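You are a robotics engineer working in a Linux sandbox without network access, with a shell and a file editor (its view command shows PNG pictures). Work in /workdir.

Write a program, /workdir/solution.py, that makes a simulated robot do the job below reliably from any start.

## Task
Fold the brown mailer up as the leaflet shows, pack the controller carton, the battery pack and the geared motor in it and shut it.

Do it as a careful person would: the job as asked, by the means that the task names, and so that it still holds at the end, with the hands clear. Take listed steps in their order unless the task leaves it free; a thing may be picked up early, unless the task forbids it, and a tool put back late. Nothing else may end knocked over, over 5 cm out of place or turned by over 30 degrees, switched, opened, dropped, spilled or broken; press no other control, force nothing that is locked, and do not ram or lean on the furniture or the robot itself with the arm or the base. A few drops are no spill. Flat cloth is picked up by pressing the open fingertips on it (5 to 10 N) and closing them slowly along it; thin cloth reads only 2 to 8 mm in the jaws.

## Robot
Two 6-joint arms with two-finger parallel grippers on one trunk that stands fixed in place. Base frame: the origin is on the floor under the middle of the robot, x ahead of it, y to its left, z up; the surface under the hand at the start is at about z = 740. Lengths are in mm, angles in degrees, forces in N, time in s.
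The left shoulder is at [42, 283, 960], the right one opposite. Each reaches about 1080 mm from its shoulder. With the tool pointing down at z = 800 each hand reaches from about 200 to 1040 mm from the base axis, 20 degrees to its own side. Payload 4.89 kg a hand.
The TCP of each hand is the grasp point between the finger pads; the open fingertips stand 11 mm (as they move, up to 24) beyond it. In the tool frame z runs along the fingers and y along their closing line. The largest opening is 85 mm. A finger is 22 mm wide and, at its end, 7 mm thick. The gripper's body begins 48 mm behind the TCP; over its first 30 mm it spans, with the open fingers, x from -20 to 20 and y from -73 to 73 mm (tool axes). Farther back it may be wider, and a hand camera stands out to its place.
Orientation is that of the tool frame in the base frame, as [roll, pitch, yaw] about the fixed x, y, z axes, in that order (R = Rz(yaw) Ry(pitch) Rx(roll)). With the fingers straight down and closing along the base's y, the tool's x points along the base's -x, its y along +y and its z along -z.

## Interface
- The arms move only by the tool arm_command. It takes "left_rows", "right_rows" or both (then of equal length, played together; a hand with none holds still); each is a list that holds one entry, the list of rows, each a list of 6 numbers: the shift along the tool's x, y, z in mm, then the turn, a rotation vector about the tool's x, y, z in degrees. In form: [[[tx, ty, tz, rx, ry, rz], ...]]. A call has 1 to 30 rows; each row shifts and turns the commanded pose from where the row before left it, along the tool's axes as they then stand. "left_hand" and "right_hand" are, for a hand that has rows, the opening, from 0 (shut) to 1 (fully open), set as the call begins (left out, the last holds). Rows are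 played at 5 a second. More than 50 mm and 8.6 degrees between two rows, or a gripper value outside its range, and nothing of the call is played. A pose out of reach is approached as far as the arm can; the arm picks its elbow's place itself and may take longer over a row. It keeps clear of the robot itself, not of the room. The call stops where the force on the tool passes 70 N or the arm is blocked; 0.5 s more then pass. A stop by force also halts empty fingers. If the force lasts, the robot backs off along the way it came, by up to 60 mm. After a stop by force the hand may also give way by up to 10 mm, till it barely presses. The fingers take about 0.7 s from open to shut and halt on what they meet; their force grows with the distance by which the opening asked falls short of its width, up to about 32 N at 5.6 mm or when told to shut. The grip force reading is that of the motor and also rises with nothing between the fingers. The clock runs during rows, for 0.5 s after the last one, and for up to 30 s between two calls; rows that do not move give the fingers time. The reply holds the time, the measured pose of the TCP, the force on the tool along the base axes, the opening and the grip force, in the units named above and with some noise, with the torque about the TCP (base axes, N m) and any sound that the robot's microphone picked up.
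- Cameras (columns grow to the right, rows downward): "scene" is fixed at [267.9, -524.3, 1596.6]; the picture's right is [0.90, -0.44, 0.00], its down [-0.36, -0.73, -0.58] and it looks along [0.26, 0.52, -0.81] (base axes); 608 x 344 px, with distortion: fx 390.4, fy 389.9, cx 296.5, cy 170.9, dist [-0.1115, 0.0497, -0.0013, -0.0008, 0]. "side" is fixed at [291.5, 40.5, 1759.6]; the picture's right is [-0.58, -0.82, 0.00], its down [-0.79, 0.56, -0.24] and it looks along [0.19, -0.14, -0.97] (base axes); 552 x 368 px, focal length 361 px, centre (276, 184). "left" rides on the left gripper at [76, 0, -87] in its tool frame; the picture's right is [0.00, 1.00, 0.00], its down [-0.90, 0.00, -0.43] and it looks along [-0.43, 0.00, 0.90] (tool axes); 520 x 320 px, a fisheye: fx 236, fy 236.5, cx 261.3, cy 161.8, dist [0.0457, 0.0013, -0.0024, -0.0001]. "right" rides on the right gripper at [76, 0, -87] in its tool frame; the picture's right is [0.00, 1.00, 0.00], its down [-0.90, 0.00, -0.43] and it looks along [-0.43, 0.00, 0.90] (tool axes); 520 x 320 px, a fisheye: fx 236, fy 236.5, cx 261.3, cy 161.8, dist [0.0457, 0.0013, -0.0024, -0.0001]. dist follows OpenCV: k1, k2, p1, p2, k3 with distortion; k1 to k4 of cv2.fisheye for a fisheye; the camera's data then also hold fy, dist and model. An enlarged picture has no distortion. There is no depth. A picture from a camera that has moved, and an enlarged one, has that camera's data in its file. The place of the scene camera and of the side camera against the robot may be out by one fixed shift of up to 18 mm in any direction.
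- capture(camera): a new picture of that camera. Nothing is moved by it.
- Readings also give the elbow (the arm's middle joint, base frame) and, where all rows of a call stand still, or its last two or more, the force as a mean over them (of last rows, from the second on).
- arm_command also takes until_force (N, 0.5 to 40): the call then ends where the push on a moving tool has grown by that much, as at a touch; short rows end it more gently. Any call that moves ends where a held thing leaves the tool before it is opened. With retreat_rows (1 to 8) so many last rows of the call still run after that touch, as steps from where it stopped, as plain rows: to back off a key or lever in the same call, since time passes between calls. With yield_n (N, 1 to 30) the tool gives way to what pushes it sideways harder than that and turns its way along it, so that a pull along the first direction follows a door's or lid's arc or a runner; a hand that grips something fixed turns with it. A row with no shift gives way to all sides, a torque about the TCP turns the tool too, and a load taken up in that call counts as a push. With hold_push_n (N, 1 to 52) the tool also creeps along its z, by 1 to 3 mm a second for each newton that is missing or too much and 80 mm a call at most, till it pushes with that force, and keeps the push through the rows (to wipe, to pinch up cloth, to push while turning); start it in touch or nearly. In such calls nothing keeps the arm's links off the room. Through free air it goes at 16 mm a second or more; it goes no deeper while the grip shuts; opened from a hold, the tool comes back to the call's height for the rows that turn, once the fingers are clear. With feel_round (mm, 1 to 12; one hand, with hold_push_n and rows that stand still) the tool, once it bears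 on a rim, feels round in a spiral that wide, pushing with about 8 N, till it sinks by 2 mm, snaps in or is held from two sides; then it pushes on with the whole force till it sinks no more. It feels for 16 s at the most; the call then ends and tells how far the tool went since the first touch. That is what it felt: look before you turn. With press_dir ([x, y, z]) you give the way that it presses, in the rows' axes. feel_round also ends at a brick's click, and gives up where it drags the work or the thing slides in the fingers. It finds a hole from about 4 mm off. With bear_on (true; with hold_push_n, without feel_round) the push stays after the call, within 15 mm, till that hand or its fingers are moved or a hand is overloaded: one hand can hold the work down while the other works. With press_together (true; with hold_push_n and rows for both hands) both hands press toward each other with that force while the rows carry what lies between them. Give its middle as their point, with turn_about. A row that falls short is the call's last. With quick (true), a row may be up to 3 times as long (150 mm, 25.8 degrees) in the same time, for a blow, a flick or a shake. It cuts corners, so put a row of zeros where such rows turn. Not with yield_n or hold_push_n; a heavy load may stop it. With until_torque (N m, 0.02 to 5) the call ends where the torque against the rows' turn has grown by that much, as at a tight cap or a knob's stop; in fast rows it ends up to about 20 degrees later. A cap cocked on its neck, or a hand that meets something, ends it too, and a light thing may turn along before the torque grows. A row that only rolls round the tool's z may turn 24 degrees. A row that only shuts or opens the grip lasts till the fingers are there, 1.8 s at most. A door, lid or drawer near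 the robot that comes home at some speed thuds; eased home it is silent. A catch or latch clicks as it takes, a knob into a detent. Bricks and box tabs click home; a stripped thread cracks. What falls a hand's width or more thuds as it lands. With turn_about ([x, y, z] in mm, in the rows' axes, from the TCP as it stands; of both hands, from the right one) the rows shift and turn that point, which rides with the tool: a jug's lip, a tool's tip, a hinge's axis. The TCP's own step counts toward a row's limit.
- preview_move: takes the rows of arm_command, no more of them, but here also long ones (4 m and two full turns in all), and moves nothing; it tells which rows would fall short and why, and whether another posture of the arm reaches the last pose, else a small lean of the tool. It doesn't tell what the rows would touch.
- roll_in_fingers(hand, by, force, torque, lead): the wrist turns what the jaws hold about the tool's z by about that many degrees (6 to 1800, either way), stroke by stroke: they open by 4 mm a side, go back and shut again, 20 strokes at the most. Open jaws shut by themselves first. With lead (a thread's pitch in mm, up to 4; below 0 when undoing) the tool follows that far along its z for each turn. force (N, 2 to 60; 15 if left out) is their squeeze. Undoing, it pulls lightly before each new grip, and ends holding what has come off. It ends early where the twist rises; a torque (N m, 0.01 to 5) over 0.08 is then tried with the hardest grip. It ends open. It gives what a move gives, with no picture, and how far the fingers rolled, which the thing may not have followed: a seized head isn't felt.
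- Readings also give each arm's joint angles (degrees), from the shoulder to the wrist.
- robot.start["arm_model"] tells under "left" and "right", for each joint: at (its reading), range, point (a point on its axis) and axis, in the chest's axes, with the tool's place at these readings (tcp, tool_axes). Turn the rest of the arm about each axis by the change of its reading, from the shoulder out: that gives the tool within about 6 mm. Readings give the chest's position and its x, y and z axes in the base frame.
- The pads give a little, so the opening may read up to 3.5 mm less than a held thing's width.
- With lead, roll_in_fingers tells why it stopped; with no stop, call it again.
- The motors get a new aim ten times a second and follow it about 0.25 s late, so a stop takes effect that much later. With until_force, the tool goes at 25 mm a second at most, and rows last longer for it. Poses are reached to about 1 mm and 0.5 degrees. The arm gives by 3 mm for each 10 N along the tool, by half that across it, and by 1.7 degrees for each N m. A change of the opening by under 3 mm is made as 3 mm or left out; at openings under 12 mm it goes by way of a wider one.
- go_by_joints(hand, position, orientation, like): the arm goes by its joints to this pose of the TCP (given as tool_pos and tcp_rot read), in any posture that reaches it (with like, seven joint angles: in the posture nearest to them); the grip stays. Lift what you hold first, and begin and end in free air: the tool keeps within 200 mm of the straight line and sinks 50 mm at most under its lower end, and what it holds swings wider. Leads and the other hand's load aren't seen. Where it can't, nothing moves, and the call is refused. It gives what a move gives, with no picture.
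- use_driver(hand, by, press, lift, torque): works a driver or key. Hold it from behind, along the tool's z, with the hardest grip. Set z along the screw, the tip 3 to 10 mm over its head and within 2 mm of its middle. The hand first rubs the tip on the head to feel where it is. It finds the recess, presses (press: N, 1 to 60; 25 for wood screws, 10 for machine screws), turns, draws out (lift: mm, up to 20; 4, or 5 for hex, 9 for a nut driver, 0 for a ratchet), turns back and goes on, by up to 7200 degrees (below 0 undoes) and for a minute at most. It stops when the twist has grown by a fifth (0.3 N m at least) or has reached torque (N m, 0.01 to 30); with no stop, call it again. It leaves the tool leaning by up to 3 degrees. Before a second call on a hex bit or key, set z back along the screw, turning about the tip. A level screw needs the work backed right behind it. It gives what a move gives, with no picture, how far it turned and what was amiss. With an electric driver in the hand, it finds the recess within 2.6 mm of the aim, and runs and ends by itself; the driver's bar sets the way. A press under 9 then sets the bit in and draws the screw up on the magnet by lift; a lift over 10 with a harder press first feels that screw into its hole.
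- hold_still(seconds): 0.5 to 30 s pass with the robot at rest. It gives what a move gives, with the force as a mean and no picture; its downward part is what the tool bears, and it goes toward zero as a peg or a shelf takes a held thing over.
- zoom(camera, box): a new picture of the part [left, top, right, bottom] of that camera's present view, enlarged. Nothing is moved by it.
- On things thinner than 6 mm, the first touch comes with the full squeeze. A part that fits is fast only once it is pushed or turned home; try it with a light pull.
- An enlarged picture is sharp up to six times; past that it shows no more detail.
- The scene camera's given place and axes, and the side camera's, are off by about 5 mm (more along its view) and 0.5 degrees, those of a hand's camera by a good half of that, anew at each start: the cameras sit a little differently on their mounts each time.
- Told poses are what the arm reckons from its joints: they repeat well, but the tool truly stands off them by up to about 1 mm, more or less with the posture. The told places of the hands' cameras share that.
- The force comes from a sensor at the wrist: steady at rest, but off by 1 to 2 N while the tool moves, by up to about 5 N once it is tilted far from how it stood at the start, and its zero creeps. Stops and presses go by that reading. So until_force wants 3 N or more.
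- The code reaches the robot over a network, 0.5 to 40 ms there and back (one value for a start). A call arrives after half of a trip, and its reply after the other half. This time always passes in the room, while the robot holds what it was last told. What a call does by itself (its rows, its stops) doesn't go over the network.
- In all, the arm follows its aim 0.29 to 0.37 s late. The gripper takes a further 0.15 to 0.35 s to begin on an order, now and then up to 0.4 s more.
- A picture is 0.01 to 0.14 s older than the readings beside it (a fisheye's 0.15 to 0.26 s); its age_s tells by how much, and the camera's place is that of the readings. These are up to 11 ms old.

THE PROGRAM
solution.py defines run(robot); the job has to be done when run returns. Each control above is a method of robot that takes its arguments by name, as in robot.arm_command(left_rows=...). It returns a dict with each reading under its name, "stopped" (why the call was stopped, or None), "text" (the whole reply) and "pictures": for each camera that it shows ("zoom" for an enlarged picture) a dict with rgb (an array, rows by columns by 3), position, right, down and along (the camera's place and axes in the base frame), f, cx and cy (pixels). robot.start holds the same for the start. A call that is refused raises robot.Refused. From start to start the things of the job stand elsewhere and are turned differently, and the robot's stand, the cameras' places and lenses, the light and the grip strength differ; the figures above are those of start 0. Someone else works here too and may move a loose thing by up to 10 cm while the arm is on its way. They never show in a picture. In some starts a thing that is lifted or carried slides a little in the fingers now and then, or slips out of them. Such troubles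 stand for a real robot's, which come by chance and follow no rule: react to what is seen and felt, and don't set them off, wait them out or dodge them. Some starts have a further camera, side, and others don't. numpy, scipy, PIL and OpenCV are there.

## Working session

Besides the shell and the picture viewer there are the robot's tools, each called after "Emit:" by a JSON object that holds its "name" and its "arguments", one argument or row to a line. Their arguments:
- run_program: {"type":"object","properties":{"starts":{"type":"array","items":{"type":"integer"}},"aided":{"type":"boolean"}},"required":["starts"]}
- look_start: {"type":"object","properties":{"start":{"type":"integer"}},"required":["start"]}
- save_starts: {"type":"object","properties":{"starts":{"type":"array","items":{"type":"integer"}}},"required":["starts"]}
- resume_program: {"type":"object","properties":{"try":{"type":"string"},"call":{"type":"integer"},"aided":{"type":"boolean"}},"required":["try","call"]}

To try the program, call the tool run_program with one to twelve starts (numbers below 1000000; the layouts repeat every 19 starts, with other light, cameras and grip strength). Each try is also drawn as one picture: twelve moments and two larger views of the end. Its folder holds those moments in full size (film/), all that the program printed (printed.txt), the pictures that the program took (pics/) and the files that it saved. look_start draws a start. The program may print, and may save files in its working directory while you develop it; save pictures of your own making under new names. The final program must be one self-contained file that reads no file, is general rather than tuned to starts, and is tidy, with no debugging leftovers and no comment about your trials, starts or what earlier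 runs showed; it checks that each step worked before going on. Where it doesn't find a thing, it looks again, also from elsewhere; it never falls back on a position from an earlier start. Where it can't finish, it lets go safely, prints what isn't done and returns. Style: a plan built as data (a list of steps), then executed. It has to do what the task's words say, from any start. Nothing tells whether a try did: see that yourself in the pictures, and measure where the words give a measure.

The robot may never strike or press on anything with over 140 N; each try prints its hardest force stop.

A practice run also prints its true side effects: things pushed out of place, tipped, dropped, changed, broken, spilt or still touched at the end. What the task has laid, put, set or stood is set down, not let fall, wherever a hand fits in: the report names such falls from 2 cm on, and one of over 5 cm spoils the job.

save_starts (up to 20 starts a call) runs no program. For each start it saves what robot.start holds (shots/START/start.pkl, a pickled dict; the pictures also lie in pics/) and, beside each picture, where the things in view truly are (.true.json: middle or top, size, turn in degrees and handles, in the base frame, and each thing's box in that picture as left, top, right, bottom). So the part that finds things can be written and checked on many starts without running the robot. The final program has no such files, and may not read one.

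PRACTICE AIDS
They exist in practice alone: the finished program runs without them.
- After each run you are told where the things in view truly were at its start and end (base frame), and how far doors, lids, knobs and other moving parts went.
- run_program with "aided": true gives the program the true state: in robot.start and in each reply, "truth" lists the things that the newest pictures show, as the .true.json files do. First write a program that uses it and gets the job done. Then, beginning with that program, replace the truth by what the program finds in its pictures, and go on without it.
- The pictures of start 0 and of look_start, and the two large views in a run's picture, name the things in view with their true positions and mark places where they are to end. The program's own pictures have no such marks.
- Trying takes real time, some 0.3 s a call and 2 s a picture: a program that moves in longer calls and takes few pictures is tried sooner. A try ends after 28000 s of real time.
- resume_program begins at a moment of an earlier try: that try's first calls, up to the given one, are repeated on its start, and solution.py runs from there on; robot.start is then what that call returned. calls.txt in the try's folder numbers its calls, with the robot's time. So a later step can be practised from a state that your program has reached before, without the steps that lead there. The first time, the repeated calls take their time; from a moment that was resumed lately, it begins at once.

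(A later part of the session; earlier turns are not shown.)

```bash
cd /workdir; cat dev/lib1.py
```

```text
def tool(yaw=0, lx=0, ly=0): return rot(X, -ly) @ rot(Y, lx) @ down(yaw)
def cs(a): return math.cos(math.radians(a)), math.sin(math.radians(a))
TIP = 24.2
FRONT, BACK, MID = (-11, 0, TIP), (11, 0, TIP), (0, 0, TIP)
SIDE = {"left": 1, "right": -1}; OTHER = {"left": "right", "right": "left"}
def put(M, s, p, R, off=MID):
    """Pose given for the left side (s=1), mirrored for s=-1."""
    S = np.diag([1., s, 1]); return M @ pose(S @ (np.asarray(p, float) - R @ np.asarray(off, float)), S @ R @ S)
def chain(tb, tl):
    return np.array([59 + 65 * cs(tb)[0] + 114.6 * cs(tb + tl)[0], 0, 1.4 + 65 * cs(tb)[1] + 114.6 * cs(tb + tl)[1]])
LOG = []
def say(g, M, tag, **offs):
    o = ""
    for h, off in offs.items():
        p = (inv(M) @ g.tcp(h) @ np.r_[off, 1])[:3]; c = (inv(M) @ g.cmd[h] @ np.r_[off, 1])[:3]; f = M[:3, :3].T @ g.force(h)
        o += f" {h[0]}({p[0]:.0f},{p[1]:.0f},{p[2]:.0f}) e{np.round(p - c).astype(int)} F{np.round(f).astype(int)} w{g.r[h + '_gripper_width']:.0f}"
    T = truth(g.r); b = T.get("brown mailer"); a = angles(g.r)
    o += " | " + " ".join(f"{''.join(w[0] for w in n.split())}={v:.0f}" for n, v in sorted(a.items()) if abs(v) >= 2)
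    if b: q = (inv(M) @ np.r_[b["centre"], 1])[:3]; o += f" @{q[0]:.0f},{q[1]:.0f},{q[2]:.0f},{b['yaw'] + 90 - math.degrees(math.atan2(M[1, 0], M[0, 0])):.0f} t{b['tilt']}"
    snd = [x for x in g.r["text"].split("\n") if not x.startswith(("left", "right", "chest", "time", "stopped"))]
    print(f"{g.r['time']:.0f} {tag}{o}", *snd)
def flick(g, M, h, hinge, d, L, y, want=13):
    """Friction lift of a flat flap; returns the hinge's X as felt."""
    off = (11 * d, 0, TIP); P = lambda r, z: at(M, [hinge + d * r, y, z], tool(4, lx=-2 * d), off)
    for attempt in range(3):
        g.move(**{h: [P(L + 6, 40), P(L + 6, 6)]}, mm=25); g.move(**{h: P(L + 4, -1)}, mm=4)
        f0 = M[:3, 0] @ g.force(h); r = L - 2
        for k in range(5):
            g.move(**{h: P(r, -1)}, mm=2); f = d * (M[:3, 0] @ g.force(h) - f0)
            if f > want - 2: break
            r -= min(3.5, (want - f) / 2.5)
        e = d * ((inv(M) @ g.tcp(h) @ np.r_[off, 1])[0] - hinge) - L
        arc = lambda a, q: P(e + (r - e + q) * cs(a)[0], -1 + (r - e + q) * cs(a)[1])
        g.move(**{h: [arc(24, 1), arc(46, .5), arc(62, 0)]}); F = M[:3, :3].T @ g.force(h); say(g, M, f"lift r={r:.1f} e={e:.1f} f={f:.0f}", **{h: off})
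        g.move(**{h: [P(32, L + 6), P(L + 4, L + 4)]})
        if d * F[0] - d * f0 > 2.2: break
    return e * d
def front_wall(g, M):
    RH = tool(90, ly=40); hp = np.array([35, 30, 3.]); y = 28
    H = lambda z: at(M, hp + [0, 0, z], RH, FRONT)
    g.move(left=H(60), right=at(M, [-130, y, 60], tool(4, lx=2), FRONT), grip=0)
    g.move(left=H(5), mm=20); g.move(left=H(-15), mm=4)
    e = flick(g, M, "right", -59, -1, 64.5, y)
    P = lambda x, z: at(M, [x + e, y, z], tool(4), FRONT)
    arc = lambda a, r, z0=-1: P(-59 - r * cs(a)[0], z0 + r * cs(a)[1])
    g.move(right=[P(-128, 40), P(-126, 8)])
    g.move(right=[P(-116, 12), P(-105, 26), P(-88, 38), P(-72, 43), P(-57, 45)] + [arc(a, 45, 2.5) for a in (110, 125, 135, 141)])
    g.r = g.robot.hold_still(seconds=5); say(g, M, "held", right=FRONT)
    g.move(right=[arc(115, 45, 2.5), P(-80, 48), P(-100, 90), P(-100, 130)], left=[H(0), H(20), H(90)]); say(g, M, "off")
CLAMP = tool(-90, ly=12)
def clamp_pose(M, s, z, y=45, x=-59): return put(M, s, [x, y, z], CLAMP)
def clamp(g, M, h, y=45, press=True):
    s = SIDE[h]
    g.move(**{h: clamp_pose(M, s, 95, y + 18, -66)}, grip=44)
    g.move(**{h: [clamp_pose(M, s, 30, y + 4, -64), clamp_pose(M, s, 9, y)]}, mm=20)
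    g.move(**{h: [clamp_pose(M, s, 9, y)] * 3}, grip=0)
    if press: g.move(**{h: clamp_pose(M, s, -1, y)}, mm=4)
    say(g, M, "clamp", **{h: MID})
def unclamp(g, M, h, y=45):
    s = SIDE[h]
    g.move(**{h: clamp_pose(M, s, 8, y)}, mm=5)
    g.move(**{h: [clamp_pose(M, s, 8, y)] * 3 + [clamp_pose(M, s, 95, y + 18, -63)]}, grip=36)
def back_wall(g, M):
    y = 30
    g.move(right=[at(M, [-60, -170, 150], tool(0)), at(M, [150, -120, 120], tool(0))])
    clamp(g, M, "left", y, False)
    M = M @ pose([-30, 0, 0])
    g.move(left=[clamp_pose(M, 1, 9, y), clamp_pose(M, 1, -1, y)], right=at(M, [303, y, 40], tool(0), BACK), mm=20); say(g, M, "drag", left=MID)
    e = flick(g, M, "right", 238.6, 1, 58, y); say(g, M, "flicked", left=MID)
    w = 64; Q = lambda x, z: at(M, [x, y, z], tool(90), (0, -w / 2, tip_len(w)))
    g.move(right=Q(298, 70), grip=0)
    g.move(right=[Q(298, 40), Q(298, 7)], grip=w, mm=20)
    g.move(right=[Q(289, 9), Q(281, 18), Q(270, 26), Q(262, 22)]); say(g, M, "scoop", right=MID)
    HN = (0, 0, TIP + 3.1); S = lambda tb, tl, lean=0: at(M, chain(tb, tl) + [0, y, 0], tool(90, lx=-lean), HN)
    g.move(right=pose(Z * 3) @ S(0, 0), mm=6, grip=30)
    g.move(right=[S(0, 0)] * 3, grip=0); say(g, M, "pinch", right=HN)
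    unclamp(g, M, "left", y)
    w2 = 50; RF = tool(-90, ly=35); F = (11, 0, tip_len(w2)); fp = np.array([-15, 146, 3.]); H = lambda dy, z: at(M, fp + [0, dy, z], RF, F)
    g.move(left=[H(20, 90), H(5, 30), H(0, 5)], grip=w2, mm=25)
    g.move(left=H(0, -11), mm=4); say(g, M, "flap", left=F)
    for seq in ([(0, 12), (0, 25), (10, 25), (20, 25), (30, 25)], [(t, 25) for t in (40, 50, 60, 70, 80, 90)], [(100, 25, 8), (110, 25, 16), (120, 22, 24)], [(128, 20, 30), (134, 18, 33), (139, 17, 35)]):
        g.move(right=[S(*s) for s in seq]); say(g, M, seq[-1], right=HN)
    g.r = g.robot.hold_still(seconds=5); say(g, M, "held", right=HN, left=F)
    g.move(right=[S(128, 18, 28), S(118, 14, 20), S(108, 10, 12), S(98, 6, 5), S(88, 3, 0), S(84, 0, 0)]); say(g, M, "back", right=HN)
    g.move(right=[S(84, 0)] * 3, grip=40)
    g.move(right=pose(Z * 80) @ S(84, 0), left=H(30, 50)); say(g, M, "free")
EARS = {1: (tool(0, -12, 45), [(102, 141), (88, 139), (54, 134), (32, 120), (24, 97), (28.5, 78), (38, 60)]),
        0: (tool(0, 10, 25), [(-92, 130), (-76, 130), (-52, 132), (-31, 122), (-19, 100), (-18.4, 80), (-27.7, 62)])}
def ear(g, M, h, back):
    s = SIDE[h]; R, path = EARS[back]; E = lambda p, d=(0, 0, 0): put(M, s, np.add([*p, 26], d), R)
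    g.move(**{h: [E(path[0], (0, 60, 80)), E(path[0], (0, 25, 8)), E(path[0])]}, grip=0)
    g.move(**{h: [E(p) for p in path[1:4]]}, mm=16); say(g, M, "ear 60", **{h: MID})
    g.move(**{h: [E(p) for p in path[4:]]}, mm=16)
    g.r = g.robot.hold_still(seconds=4); say(g, M, "ear held", **{h: MID})
    g.move(**{h: [E(p) for p in path[-2:2:-1]] + [E(path[3], (0, 30, 20)), E(path[3], (0, 70, 80))]}, mm=20); say(g, M, "ear free")
def side_point(phi, psi, r=42):
    e = lambda a: np.array(cs(a))
    return np.array([93.2, 1.4]) + 65.1 * e(phi) + 6.7 * e(phi + psi / 2) + r * e(phi + psi) + 1.4 * e(phi + psi - 90)
def side_wall(g, M, h):
    s = SIDE[h]; o = OTHER[h]
    U = lambda p, tilt, w: put(M, s, [0, *p], tool(0, -4, tilt), (0, -w / 2, tip_len(w)))
    L = lambda p, tilt, w: put(M, s, [0, *p], tool(0, -4, tilt), (0, w / 2, tip_len(w)))
    def rolled(a):
        R = rot(X, s * a); c = np.array([0, -s * 94., 0]); return M @ pose(c - R @ c, R)
    g.move(**{h: [U((235, 110), 40, 40), U((240, 38), 40, 40)]}, grip=40)
    g.move(**{o: [clamp_pose(rolled(a), -s, 9) for a in (0, 5, 10, 14)]}); say(g, M, "rolled", **{o: MID})
    g.move(**{h: U((197, 38), 40, 40)}); say(g, M, "under", **{h: MID})
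    g.move(**{o: [clamp_pose(rolled(a), -s, 9) for a in (9, 4, 0)], h: U((194, 46), 40, 40)})
    g.move(**{o: clamp_pose(M, -s, 0)}, mm=4); say(g, M, "down", **{h: MID, o: MID})
    w = 55
    g.move(**{h: [U(side_point(*a), t, w) for a, t in (((32, 8), 42), ((45, 16), 45), ((60, 24), 48))]}, grip=w); say(g, M, "60", **{h: MID})
    g.move(**{h: [U(side_point(75, 34), 50, w), L((103, 52), 52, w), L((95.5, 48), 50, w)]}); say(g, M, "90", **{h: MID})
    for seq in ((42, 34, 26), (18, 10, 2)):
        g.move(**{h: [L((95.2, 48), t, w) for t in seq]}); say(g, M, seq[-1], **{h: MID})
    for w, z in ((44, 36), (30, 28), (18, 25)):
        g.move(**{h: [L((95.2, z), 0, w)] * 2}, grip=w); say(g, M, w, **{h: MID})
    g.move(**{h: [L((94.6, 25), 0, 9.5)] * 4}, grip=0); say(g, M, "pinch", **{h: MID}); print(g.r["text"][-200:])
    g.move(**{h: [L((94.6, 25), 0, 9.5)] * 3}, grip=30); say(g, M, "open", **{h: MID})
    g.move(**{h: [L((94.6, 95), 0, 9.5), L((160, 130), 20, 9.5)]}); say(g, M, "free", **{o: MID})
def hinge(p, axis, a):
    R = rot(axis, a); p = np.asarray(p, float); return pose(p - R @ p, R)
def ear_grip(M, s, bw, d=(0, 0, 0)):
    """Pose that pinches the folded back ear with the back wall at bw."""
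    H = hinge([59, 0, 1.4], Y, 90 - bw); T = H @ at(np.eye(4), [24, 90.5, 19], tool(0, -24))
    return put(M, s, T[:3, 3] + d, T[:3, :3], (0, 0, 0))
def hold_ear(g, M, h):
    s = SIDE[h]; G = lambda *a: ear_grip(M, s, *a)
    g.move(**{h: [G(72, (-10, 10, 110))]}, grip=40)
    g.move(**{h: [G(72, (-5, 2, 40)), G(72)]}, mm=20)
    g.move(**{h: [G(72)] * 3}, grip=0); say(g, M, "ear pinch", **{h: MID})
    g.move(**{h: [G(a) for a in (78, 84, 90, 95)]}); say(g, M, "upright", **{h: MID})
    return G(95)
def wrap(g, M, h):
    s = SIDE[h]; o = OTHER[h]
    U = lambda p, tilt, w: put(M, s, [0, *p], tool(0, -4, tilt), (0, -w / 2, tip_len(w)))
    L = lambda p, tilt, w: put(M, s, [0, *p], tool(0, -4, tilt), (0, w / 2, tip_len(w)))
    w = 55
    g.move(**{h: [L((200, 130), 40, w), L((165, 48), 40, w)]}, grip=w)
    g.move(**{h: [L((125, 45), 40, w), L((103, 48), 40, w), L((95.5, 48), 36, w)]}, mm=15); say(g, M, "90", **{h: MID})
    for seq in ((30, 22), (15, 8, 2)):
        g.move(**{h: [L((95.2, 48), t, w) for t in seq]}); say(g, M, seq[-1], **{h: MID, o: MID})
    for w, z in ((44, 36), (30, 28), (18, 25)):
        g.move(**{h: [L((95.2, z), 0, w)] * 2}, grip=w); say(g, M, w, **{h: MID})
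    g.move(**{h: [L((94.6, 25), 0, 9.5)] * 4}, grip=0); say(g, M, "pinch", **{h: MID, o: MID})
    g.move(**{h: [L((94.6, 25), 0, 9.5)] * 3}, grip=30); say(g, M, "open", **{h: MID})
    g.move(**{h: [L((94.6, 95), 0, 9.5), L((160, 130), 20, 9.5)]}); say(g, M, "free", **{o: MID})
def side_wall(g, M, h, hold):
    s = SIDE[h]; o = OTHER[h]; w = 55
    U = lambda p, tilt, w=w: put(M, s, [0, *p], tool(0, -4, tilt), (0, -w / 2, tip_len(w)))
    L = lambda p, tilt, w=w: put(M, s, [0, *p], tool(0, -4, tilt), (0, w / 2, tip_len(w)))
    H = lambda a, dz=0: pose([0, 0, dz]) @ M @ hinge([0, -s * 94, 0], X, s * a) @ inv(M) @ hold
    g.move(**{h: [U((232, 130), 28), U((232, 88), 28)]}, grip=w)
    g.move(**{o: [H(a) for a in (0, 7, 14, 20)]}); say(g, M, "rolled", **{o: MID})
    g.move(**{h: [U((215, 88), 30), U((203, 100), 33)]}, mm=10); say(g, M, "under", **{h: MID})
    g.move(**{o: [H(a) for a in (15, 10, 5, 0)], h: [U((195, 103), 35), U((189, 101), 37), U((181, 95), 38), U((173, 88), 40)]})
    g.move(**{o: H(0, -11)}, mm=4); say(g, M, "down", **{h: MID, o: MID})
    g.move(**{h: [U((153, 100), 42), U((131, 109), 44), U((111, 112), 46), U((92, 112), 48), U((66, 102), 50)]}); say(g, M, "up", **{h: MID})
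    for seq in ((46, 40, 33), (26, 19, 12), (6, 0)):
        g.move(**{h: [L((95.4, 50), t) for t in seq]}); say(g, M, seq[-1], **{h: MID})
    for w, z in ((44, 36), (30, 28), (18, 25)):
        g.move(**{h: [L((95.2, z), 0, w)] * 2}, grip=w); say(g, M, w, **{h: MID})
    g.move(**{h: [L((94.6, 25), 0, 9.5)] * 4}, grip=0); say(g, M, "pinch", **{h: MID, o: MID})
    g.move(**{h: [L((94.6, 25), 0, 9.5)] * 3}, grip=30); say(g, M, "open", **{h: MID})

def lean_lid(g, M, h):
    s = SIDE[h]; P = lambda a, dz=0: put(M, s, [59 + 100 * cs(a)[1] - 13, -50, 66 + 100 * cs(a)[0] + dz], tool(0, -10, 30))
    g.move(**{h: [put(M, s, [-10, 170, 200], tool(0, -12, 8)), P(-30)]}, grip=0)
    g.move(**{h: [P(a) for a in (-15, 0, 15, 30, 42, 52)]})
    g.r = g.robot.hold_still(seconds=2); say(g, M, "lid", **{h: MID, OTHER[h]: MID})
    g.move(**{h: [P(35), P(15), P(-5), put(M, s, [0, 170, 200], tool(0, -12, 8))]}); say(g, M, "lid free")
def UP(M, s, p, tilt, w=55): return put(M, s, [0, *p], tool(0, -4, tilt), (0, -w / 2, tip_len(w)))
def LO(M, s, p, tilt, w=55): return put(M, s, [0, *p], tool(0, -4, tilt), (0, w / 2, tip_len(w)))
ARC = [((173, 88), 40), ((153, 100), 42), ((131, 109), 44), ((111, 112), 46), ((92, 112), 48), ((66, 102), 50)]
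def pre_lift(g, M, h, hold):
    s = SIDE[h]; o = OTHER[h]; U = lambda *a: UP(M, s, *a)
    H = lambda a, dz=0: pose([0, 0, dz]) @ M @ hinge([0, -s * 94, 0], X, s * a) @ inv(M) @ hold
    g.move(**{h: [U((232, 130), 28), U((232, 88), 28)]}, grip=55)
    g.move(**{o: [H(a) for a in (0, 7, 14, 20)]}); say(g, M, "rolled", **{o: MID})
    g.move(**{h: [U((215, 88), 30), U((203, 100), 33)]}, mm=10)
    g.move(**{o: [H(a) for a in (15, 10, 5, 0)], h: [U((195, 103), 35), U((189, 101), 37), U((181, 95), 38), U((173, 88), 40)]})
    g.move(**{o: H(0, -9)}, mm=4); say(g, M, "down", **{h: MID, o: MID})
    g.move(**{h: [U(*a) for a in ARC[1:5]]}); say(g, M, "up", **{h: MID})
def back_off(g, M, h):
    s = SIDE[h]; U = lambda *a: UP(M, s, *a)
    g.r = g.robot.hold_still(seconds=2)
    g.move(**{h: [U(*a) for a in ARC[3::-1]] + [U((200, 80), 36)]}); say(g, M, "rest", **{h: MID})
def press_ears(g, M, h):
    s = SIDE[h]; P = lambda x, z, w: put(M, s, [x, 90, z], tool(-90), (0, 0, tip_len(w)))
    g.move(**{h: [P(-20, 130, 70), P(0, 100, 70), P(4, 74, 70)]}, grip=70)
    g.move(**{h: P(4, 64, 70)}, mm=4); say(g, M, "touch", **{h: MID})
    g.move(**{h: [P(2, 63, 70)] * 2}, grip=52); say(g, M, "52", **{h: MID})
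    g.move(**{h: [P(0, 56, 36)] * 2}, grip=36); say(g, M, "36", **{h: MID})
    g.move(**{h: P(0, 49, 36)}, mm=4); say(g, M, "pressed", **{h: MID})
def wrap(g, M, h):
    s = SIDE[h]; o = OTHER[h]; U = lambda *a: UP(M, s, *a); L = lambda *a: LO(M, s, *a)
    for seq in ((46, 40, 33), (26, 19, 12), (6, 0)):
        g.move(**{h: [L((95.4, 50), t) for t in seq]}); say(g, M, seq[-1], **{h: MID})
    for w, z in ((44, 36), (30, 28), (18, 25)):
        g.move(**{h: [L((95.2, z), 0, w)] * 2}, grip=w); say(g, M, w, **{h: MID})
    g.move(**{h: [L((94.6, 25), 0, 9.5)] * 4}, grip=0); say(g, M, "pinch", **{h: MID, o: MID})
    g.move(**{h: [L((94.6, 25), 0, 9.5)] * 3}, grip=30); say(g, M, "open", **{h: MID})
def project(c, P):
    d = np.asarray(P, float) - c["position"]; x, y, z = d @ c["right"], d @ c["down"], d @ c["along"]
    if c.get("model") == "fisheye":
        r = np.hypot(x, y); th = np.arctan2(r, z); k = c["dist"]; t2 = th * th
        s = th * (1 + t2 * (k[0] + t2 * (k[1] + t2 * (k[2] + t2 * k[3])))) / np.maximum(r, 1e-9); x, y = x * s, y * s
    else:
        x, y = x / z, y / z
        if "dist" in c:
            k1, k2, p1, p2, k3 = c["dist"]; r2 = x * x + y * y; s = 1 + r2 * (k1 + r2 * (k2 + r2 * k3))
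            x, y = x * s + 2 * p1 * x * y + p2 * (r2 + 2 * x * x), y * s + p1 * (r2 + 2 * y * y) + 2 * p2 * x * y
    return np.stack([c["f"] * x + c["cx"], c.get("fy", c["f"]) * y + c["cy"]], -1)
def peek(g, M, cam, p, half=50):
    c = g.robot.capture(camera=cam)["pictures"][cam]; u, v = project(c, (M @ np.r_[p, 1])[:3]); H, W = c["rgb"].shape[:2]
    u = int(np.clip(u, half * 1.6, W - half * 1.6)); v = int(np.clip(v, half, H - half))
    g.robot.zoom(camera=cam, box=[int(u - half * 1.6), v - half, int(u + half * 1.6), v + half])
def fine(g):
    a = angles(g.r); print("   ", " ".join(f"{''.join(w[0] for w in n.split())}={v}" for n, v in sorted(a.items()) if abs(v) > 10), [l for l in g.r["text"].split("\n") if "click" in l or "sound" in l or "heard" in l])
def angles(r):
    T = truth(r); a = {n: t["now"] for n, t in T.items() if "now" in t}
    if "brown mailer" not in T: return a
    ex = true_frame(r)[:3, 0]
    def slope(names, sg):
        v = [T[n]["axis"] for n in names if n in T]
        if not v: return None
        v = [np.array(x) * (1 if x[2] > 0 else -1) for x in v if abs(x[2]) > .2]
        return round(float(np.mean([math.degrees(math.atan2(x[2], sg * x @ ex)) for x in v])), 1) if v else None
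    for w, sg in (("back", 1), ("front", -1)):
        b = slope([f"left {w} ear", f"right {w} ear"], sg)
        if b is not None: a.setdefault(w + " wall", b)
    b = slope(["left lid wing", "right lid wing"], 1)
    if b is not None and "back wall" in a: a.setdefault("lid", round(b - a["back wall"], 1))
    return a
def press_ears(g, M, h):
    s = SIDE[h]; P = lambda x, z, w: put(M, s, [x, 90, z], tool(-90), (0, 0, tip_len(w)))
    g.move(**{h: [P(-20, 140, 76), P(0, 100, 76), P(4, 74, 76)]}, grip=76)
    g.move(**{h: P(4, 63, 76)}, mm=4)
    g.move(**{h: [P(2, 60, 54)] * 2}, grip=54)
    g.move(**{h: [P(0, 53, 36)] * 2}, grip=36); say(g, M, "36", **{h: MID})
    return lambda: g.move(**{h: [P(0, 75, 36), P(-25, 140, 36)]})
def EARTIPS(M, s, z): return put(M, s, [0, 90.5, z], tool(0, -3), (0, 0, TIP - 15))
def lean_lid(g, M, h, y=-15):
    s = SIDE[h]; P = lambda a, dz=0: put(M, s, [59 + 100 * cs(a)[1] - 13, y, 66 + 100 * cs(a)[0] + dz], tool(0, -10, 30))
    g.move(**{h: [put(M, s, [-15, 90, 180], tool(-30, -10, 20)), P(-30)]}, grip=0)
    g.move(**{h: [P(a) for a in (-15, 0, 15, 30, 42, 52)]})
    g.r = g.robot.hold_still(seconds=2); say(g, M, "lid", **{h: MID, OTHER[h]: MID})
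    g.move(**{h: [P(35), P(15), P(-5), P(-25)]}); say(g, M, "lid free")
def squeeze(g, M, h):
    s = SIDE[h]; L = lambda *a: LO(M, s, *a)
    for k in range(4):
        g.move(**{h: [L((94.6, 27), 0, 9.5)] * 6}, grip=0); say(g, M, "pinch", **{h: MID}); fine(g)
        if g.r[h + "_gripper_width"] < 11: break
    g.move(**{h: [L((94.6, 27), 0, 9.5)] * 3}, grip=30); say(g, M, "open", **{h: MID}); fine(g)
    g.move(**{h: [pose([0, 0, 60]) @ g.cmd[h]]})
def seat(g, M, h):
    s = SIDE[h]; P = lambda z: put(M, s, [0, 88, z], tool(0, -4))
    g.move(**{h: [P(90), P(90), P(75)]}, grip=0)
    for z in (66, 62, 57):
        g.move(**{h: P(z)}, mm=3); say(g, M, z, **{h: MID}); fine(g)
    g.move(**{h: [P(70), P(100)]}); say(g, M, "off", **{h: MID}); fine(g)
def heard(g): return "click" in g.r["text"]
def wrap(g, M, h):
    s = SIDE[h]; L = lambda *a: LO(M, s, *a)
    g.move(**{h: [L((95.4, 50), t) for t in (46, 40, 33, 26, 19, 12, 6, 0)]}); say(g, M, "over", **{h: MID}); fine(g)
    for w, z in ((44, 38), (30, 32)):
        g.move(**{h: [L((95.2, z), 0, w)] * 2}, grip=w); say(g, M, w, **{h: MID})
    P = lambda z: L((94.6, z), 0, 9.5)
    for k in range(5):
        g.move(**{h: [P(31)] * 6}, grip=0); say(g, M, "pinch", **{h: MID}); fine(g)
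        if g.r[h + "_gripper_width"] < 11: break
    z0 = g.tcp(h)[2, 3]
    for z in (16, 12, 9, 6, 3):
        g.move(**{h: P(z)}, mm=5); say(g, M, z, **{h: MID}); fine(g)
        if heard(g) or g.tcp(h)[2, 3] < z0 - 4: break
    z = 31 + g.tcp(h)[2, 3] - z0
    g.move(**{h: P(z)}, mm=8)
    g.move(**{h: [P(z)] * 3 + [P(92)]}, grip=30); say(g, M, "open", **{h: MID}); fine(g)
def WALL(M, s, z): return put(M, s, [0, 90, z], tool(0, -4))
def hold_wall(g, M, h):
    s = SIDE[h]
    g.move(**{h: [WALL(M, s, 100)] * 2 + [WALL(M, s, 70), WALL(M, s, 32)]}, grip=36)
    g.move(**{h: [WALL(M, s, 32)] * 4}, grip=0); say(g, M, "hold", **{h: MID})
    return WALL(M, s, 32)
def wrap90(a): return (a + 90) % 180 - 90
def pack(g, M, h, name, width, y, push):
    t = truth(g.r).get(name) or ITEMS[name]; s = SIDE[h]
    I = pose([*t["centre"][:2], 740], rot(Z, wrap90(t["yaw"]))); off = (0, 0, tip_len(width))
    G = lambda z: at(I, [0, 0, z], DOWN, off); B = lambda y, z, x=4: at(M, [x, y, z], DOWN, off)
    q = (inv(M) @ I)[:3, 3]; via = [B(s * max(230, abs(q[1])), 110, q[0]), B(s * 230, 110, -10)] if q[0] > 30 else []
    g.move(**{h: via[::-1] + [G(110), G(40)]}, grip=min(85, width + 30)); g.move(**{h: G(5)}, mm=15)
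    g.move(**{h: [G(5)] * 4}, grip=0); say(g, M, "grasp", **{h: MID})
    g.move(**{h: [G(25), G(25), G(25), G(25)]}); print(g.r[h + "_mean force"])
    g.move(**{h: [G(100)] + via + [B(y, 100), B(y, 20)]}); say(g, M, "carried", **{h: MID})
    g.move(**{h: B(y, 3)}, mm=3, until_force=5); say(g, M, "down", **{h: MID})
    g.move(**{h: [g.cmd[h]] * 3 + [B(y, 35)]}, grip=width + 9)
    if push:
        P = lambda y, z: at(M, [4, y, z], DOWN); y0 = y - s * (width / 2 + 18)
        g.move(**{h: [P(y0, 35)] * 4 + [P(y0, 9)]}, grip=0)
        g.move(**{h: P(push, 9)}, mm=6); say(g, M, "pushed", **{h: MID})
        g.move(**{h: [P(push - s * 8, 12), P(y0, 60)]})
    g.move(**{h: [B(y, 110), B(s * 230, 130, -10)]})
    t = truth(g.r)[name]; print(name, (inv(M) @ np.r_[t["centre"], 1])[:3], t["yaw"], t["tilt"])
NOSE = np.array([(x, k * y, z) for x in (-11, 11) for k in (-1, 1) for y, z in ((7, 0), (12.5, -8))])
def touch(M, s, p, n, R):
    """Shut fingers bearing on the card at p, from the side n."""
    n = np.asarray(n, float); return put(M, s, p + n * (1.4 - (NOSE @ R.T @ n).min()), R)
def lidpt(a, u, y=0, v=0):
    c, s = cs(a); return np.array([60.3 - u * c - v * s, y, 66.4 + u * s - v * c])
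def LIDGRIP(M, s, a, u=104.6, t=0, y=40):
    """Pose that pinches the lid's end, or the tuck flap bent by t."""
    p = lidpt(a, u, y) if u < 114.6 else lidpt(a, 114.6 + (u - 114.6) * cs(t)[0], y, (u - 114.6) * cs(t)[1])
    return put(M, s, p, tool(-90, a - 90 - t))
def wing(g, M, h, a0):
    s = SIDE[h]; o = OTHER[h]; G = lambda *a: LIDGRIP(M, -s, *a)
    g.move(**{o: [put(M, -s, [100, 200, 260], tool(-45, 10)), G(a0, 200)]}, grip=70)
    g.move(**{o: G(a0)}, mm=25); g.move(**{o: [G(a0)] * 5}, grip=0); say(g, M, "lid pinch", **{o: MID})
    g.move(**{o: [G(a) for a in np.linspace(a0, 88, 5)] + [G(88, 101)]}); say(g, M, "upright", **{o: MID})
    def W(t, gap=0, dz=0):
        c, sn = cs(t); n = lidpt(88, 0, sn, -c) - lidpt(88, 0)
        return touch(M, s, lidpt(88, 76 + dz, 82 + 38 * c, 38 * sn) + gap * n, n, tool(0, np.interp(t, [0, 60, 150], [12, 5, -16]), 28))
    g.move(**{h: [put(M, s, [60, 240, 200], tool(0, 5, 28)), W(0, 22, 70), W(0, 22)]}, grip=0)
    g.move(**{h: [W(t) for t in range(0, 91, 15)]}); say(g, M, 90, **{h: MID, o: MID})
    g.move(**{h: [W(t) for t in (105, 120, 135, 146, 155)]})
    g.r = g.robot.hold_still(seconds=4); say(g, M, "held", **{h: MID, o: MID}); fine(g)
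    g.move(**{h: [W(t) for t in (140, 120, 100, 85, 70)] + [W(70, 50, 20), put(M, s, [0, 240, 200], tool(0, 0, 20))]}); say(g, M, "rest"); fine(g)
def leave_lid(g, M, h, a):
    G = lambda *q: LIDGRIP(M, SIDE[h], *q)
    g.move(**{h: [G(b) for b in np.linspace(88, a, 4)]})
    g.move(**{h: [G(a)] * 3 + [G(a, 200), put(M, SIDE[h], [100, 200, 260], tool(-45, 10))]}, grip=50); say(g, M, "left lid"); fine(g)
def RIM(M, s, z, dy=0): return put(M, s, [-25, 88.5 + dy, 70 + z], tool(-90, 0, 20), (-11, 0, TIP))
def VEE(M, s, a, t, ra, rb, y=15):
    """Pose and opening with one fingertip on the lid and one on the tuck flap."""
    c, sn = cs(t); r = lidpt(a, 114.6 - ra, y, -1.4); f = lidpt(a, 114.6 + rb * c + 1.4 * sn, y, rb * sn - 1.4 * c)
    w = np.linalg.norm(r - f); lean = math.degrees(math.atan2(f[2] - r[2], r[0] - f[0]))
    return put(M, s, (r + f) / 2, tool(-90, lean), (0, 0, tip_len(w))), w
def HEEL(M, s, a, ra, lean, w, y=15, gap=0):
    """Pose with the rear fingertip on the lid."""
    R = tool(-90, lean); k = np.sign(R[0, 1]); return put(M, s, lidpt(a, 114.6 - ra, y, -1.4 - gap), R, (0, k * w / 2, tip_len(w)))
def tuck(g, M, h):
    s = SIDE[h]; o = OTHER[h]; G = lambda *a: LIDGRIP(M, s, *a)
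    g.move(**{o: [RIM(M, -s, 80, 30), RIM(M, -s, 8)]}, grip=0); g.move(**{o: RIM(M, -s, -10)}, mm=4); say(g, M, "rim", **{o: MID})
    g.move(**{h: [G(a) for a in (88, 95, 103)]})
    g.move(**{h: [G(103)] * 3 + [G(103, 134)]}, grip=16); g.move(**{h: [G(103, 134)] * 4}, grip=0); say(g, M, "tuck pinch", **{h: MID})
    g.move(**{h: [G(103 + 30 * k, 134, 105 * k) for k in np.linspace(0, 1, 10)]}); say(g, M, "bent", **{h: MID, o: MID}); fine(g)
    g.move(**{h: [G(110 + 23 * k, 134, 52 + 53 * k) for k in np.linspace(1, 0, 5)]})
    g.move(**{h: [G(110, 134, 52)] * 3 + [G(110, 200, 52)]}, grip=30); say(g, M, "let go", **{o: MID}); fine(g)
def shut(g, M, h):
    s = SIDE[h]; o = OTHER[h]; Hl = lambda *a, **k: HEEL(M, s, *a, **k)
    g.move(**{h: [pose([0, 0, 75]) @ Hl(110, 15, 12, 85, gap=20), Hl(110, 15, 20, 85, gap=20)]}, grip=85)
    for seq in (((105, 20, 20), (95, 25, 20), (85, 25, 20)), ((76, 25, 20), (70, 25, 20), (65, 25, 20)), ((60, 25, 20), (55, 25, 20), (49, 25, 20))):
        g.move(**{h: [Hl(*q, 85) for q in seq]}); say(g, M, seq[-1], **{h: MID})
    for q in ((48, 62, 38, 38), (47, 80, 40, 33), (45, 97, 40, 31), (43, 112, 40, 30)):
        T, w = VEE(M, s, *q); g.move(**{h: [T] * 2}, grip=w); say(g, M, q, **{h: MID})
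    for a in (34, 28, 23):
        g.move(**{h: VEE(M, s, a, 112, 40, 30)[0]}); say(g, M, a, **{h: MID})
    g.move(**{h: [Hl(22, 40, -12, 60)] * 2}, grip=60); say(g, M, "opened", **{h: MID})
    for a, l in ((14, -6), (7, 0), (0, 4)):
        g.move(**{h: Hl(a, 36, l, 60)}); say(g, M, a, **{h: MID})
    g.r = g.robot.hold_still(seconds=3); fine(g)
    g.move(**{h: pose([0, 0, 70]) @ g.cmd[h]}); fine(g)
    g.move(**{o: [RIM(M, -s, 5), RIM(M, -s, 80, 30)]}); g.r = g.robot.hold_still(seconds=10); say(g, M, "end"); fine(g)
```

```bash
cd /workdir; cat dev/lib0.py
```

```text
import numpy as np, cv2, math, time, pickle
from scipy.spatial.transform import Rotation as Rot
np.set_printoptions(precision=1, suppress=True, linewidth=160)

def pose(p, R=None):
    T = np.eye(4); T[:3, 3] = p
    if R is not None: T[:3, :3] = R
    return T
def rot(axis, deg):
    a = np.asarray(axis, float)
    return Rot.from_rotvec(a / np.linalg.norm(a) * math.radians(deg)).as_matrix()
X, Y, Z = np.eye(3)
DOWN = np.diag([-1., 1., -1.])
def down(yaw=0): return rot(Z, yaw) @ DOWN
def inv(T): return pose(-T[:3, :3].T @ T[:3, 3], T[:3, :3].T)
def step(A, B):
    D = inv(A) @ B
    return np.r_[D[:3, 3], np.degrees(Rot.from_matrix(D[:3, :3]).as_rotvec())]
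def blend(A, B, s):
    r = Rot.from_matrix(A[:3, :3].T @ B[:3, :3]).as_rotvec()
    return pose(A[:3, 3] * (1 - s) + B[:3, 3] * s, A[:3, :3] @ Rot.from_rotvec(r * s).as_matrix())
def densify(A, targets, mm, deg):
    out = []
    for B in targets:
        d = step(A, B)
        n = max(1, math.ceil(max(np.linalg.norm(d[:3]) / mm, np.linalg.norm(d[3:]) / deg)))
        out += [blend(A, B, (i + 1) / n) for i in range(n)]
        A = B
    return out

class Halt(Exception): pass
class Rig:
    def __init__(s, robot):
        s.verb = 130; s.seen = set(); s.strict = True; s.robot = robot; s.r = robot.start
        s.cmd = {h: s.tcp(h) for h in ("left", "right")}
    def tcp(s, h):
        return pose(s.r[h + "_tool_pos"], Rot.from_euler("xyz", s.r[h + "_tcp_rot"], degrees=True).as_matrix())
    def force(s, h): return np.array(s.r[h + "_force"])
    def move(s, left=None, right=None, mm=40, deg=8, grip=None, sync=False, **kw):
        paths = {}
        for h, t in (("left", left), ("right", right)):
            if t is not None:
                if sync: s.cmd[h] = s.tcp(h)
                paths[h] = densify(s.cmd[h], t if isinstance(t, list) else [t], mm, deg)
        n = max(map(len, paths.values()))
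        for h in paths: paths[h] += [paths[h][-1]] * (n - len(paths[h]))
        for i in range(0, n, 30):
            a = dict(kw)
            for h, p in paths.items():
                rows = []
                for B in p[i:i + 30]:
                    rows.append([float(v) for v in step(s.cmd[h], B)]); s.cmd[h] = B
                a[h + "_rows"] = [rows]
                if grip is not None:
                    g = grip.get(h) if isinstance(grip, dict) else grip
                    if g is not None: a[h + "_hand"] = float(np.clip(g / 85, 0, 1))
            s.r = s.robot.arm_command(**a)
            if "out of reach" in s.r["text"]:
                print([t for t in s.r["text"].split("\n") if "out of reach" in t]); raise Halt
            for k in paths:
                if np.linalg.norm(s.force(k)) < 5 and np.linalg.norm((s.tcp(k) - s.cmd[k])[:3, 3]) > 4 and not s.r["stopped"]: print("   resync", k); s.cmd[k] = s.tcp(k)
            if s.r["stopped"]:
                if s.verb: print("   stopped:", s.r["stopped"][:s.verb])
                for h in (paths if "until_force" in kw else s.cmd): s.cmd[h] = s.tcp(h)
                if "left the tool" in s.r["stopped"]: return s.move(left, right, mm, deg, grip, **kw) if not (isinstance(left, list) or isinstance(right, list)) else None
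                if s.strict and "until_force" not in kw: raise Halt
                break
        return s.r
    def show(s, tag="", M=np.eye(4)):
        o = f"{tag} t={s.r['time']}"
        for h in ("left", "right"):
            o += f" | {h[0]} {(inv(M) @ s.tcp(h))[:3,3]} err {(s.tcp(h)-s.cmd[h])[:3,3]} F {M[:3,:3].T @ s.force(h)} w {s.r[h+'_gripper_width']}"
        print(o)
def truth(r): return {t["name"].replace("brown mailer ", ""): t for t in r.get("truth", [])}
def angles(r): return {n: t["now"] for n, t in truth(r).items() if "now" in t}
def true_frame(r):
    T = truth(r); m = T["brown mailer"]; yaw = m["yaw"] + 90
    return pose([m["centre"][0], m["centre"][1], 740], rot(Z, yaw))
def tip_len(w): return 11 + math.sqrt(57.5 ** 2 - (37 - (85.4 - w) / 2) ** 2) - 44
def at(M, p, R, off=(0, 0, 24.2)):
    """TCP pose that puts the tool point `off` at p (mailer frame)."""
    return M @ pose(np.asarray(p, float) - R @ np.asarray(off, float), R)

def short(r, *names):
    a = angles(r)
    return " ".join(f"{''.join(w[0] for w in n.split())}={v:.0f}" for n, v in sorted(a.items()) if abs(v) >= 1) + f"  box {truth(r)['brown mailer']['centre']} {truth(r)['brown mailer']['yaw']} tilt {truth(r)['brown mailer']['tilt']}"
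def one(g, h, M, off=(0, 0, 24.2)):
    p = (inv(M) @ g.tcp(h) @ np.r_[off, 1])[:3]; c = (inv(M) @ g.cmd[h] @ np.r_[off, 1])[:3]
    return f"{h[0]} p{p} e{p - c} F{M[:3,:3].T @ g.force(h)}"

def run(robot):
    g = Rig(robot)
    try: main(g)
    except Halt: say(g, true_frame(g.r), "halt", left=MID, right=MID)
```

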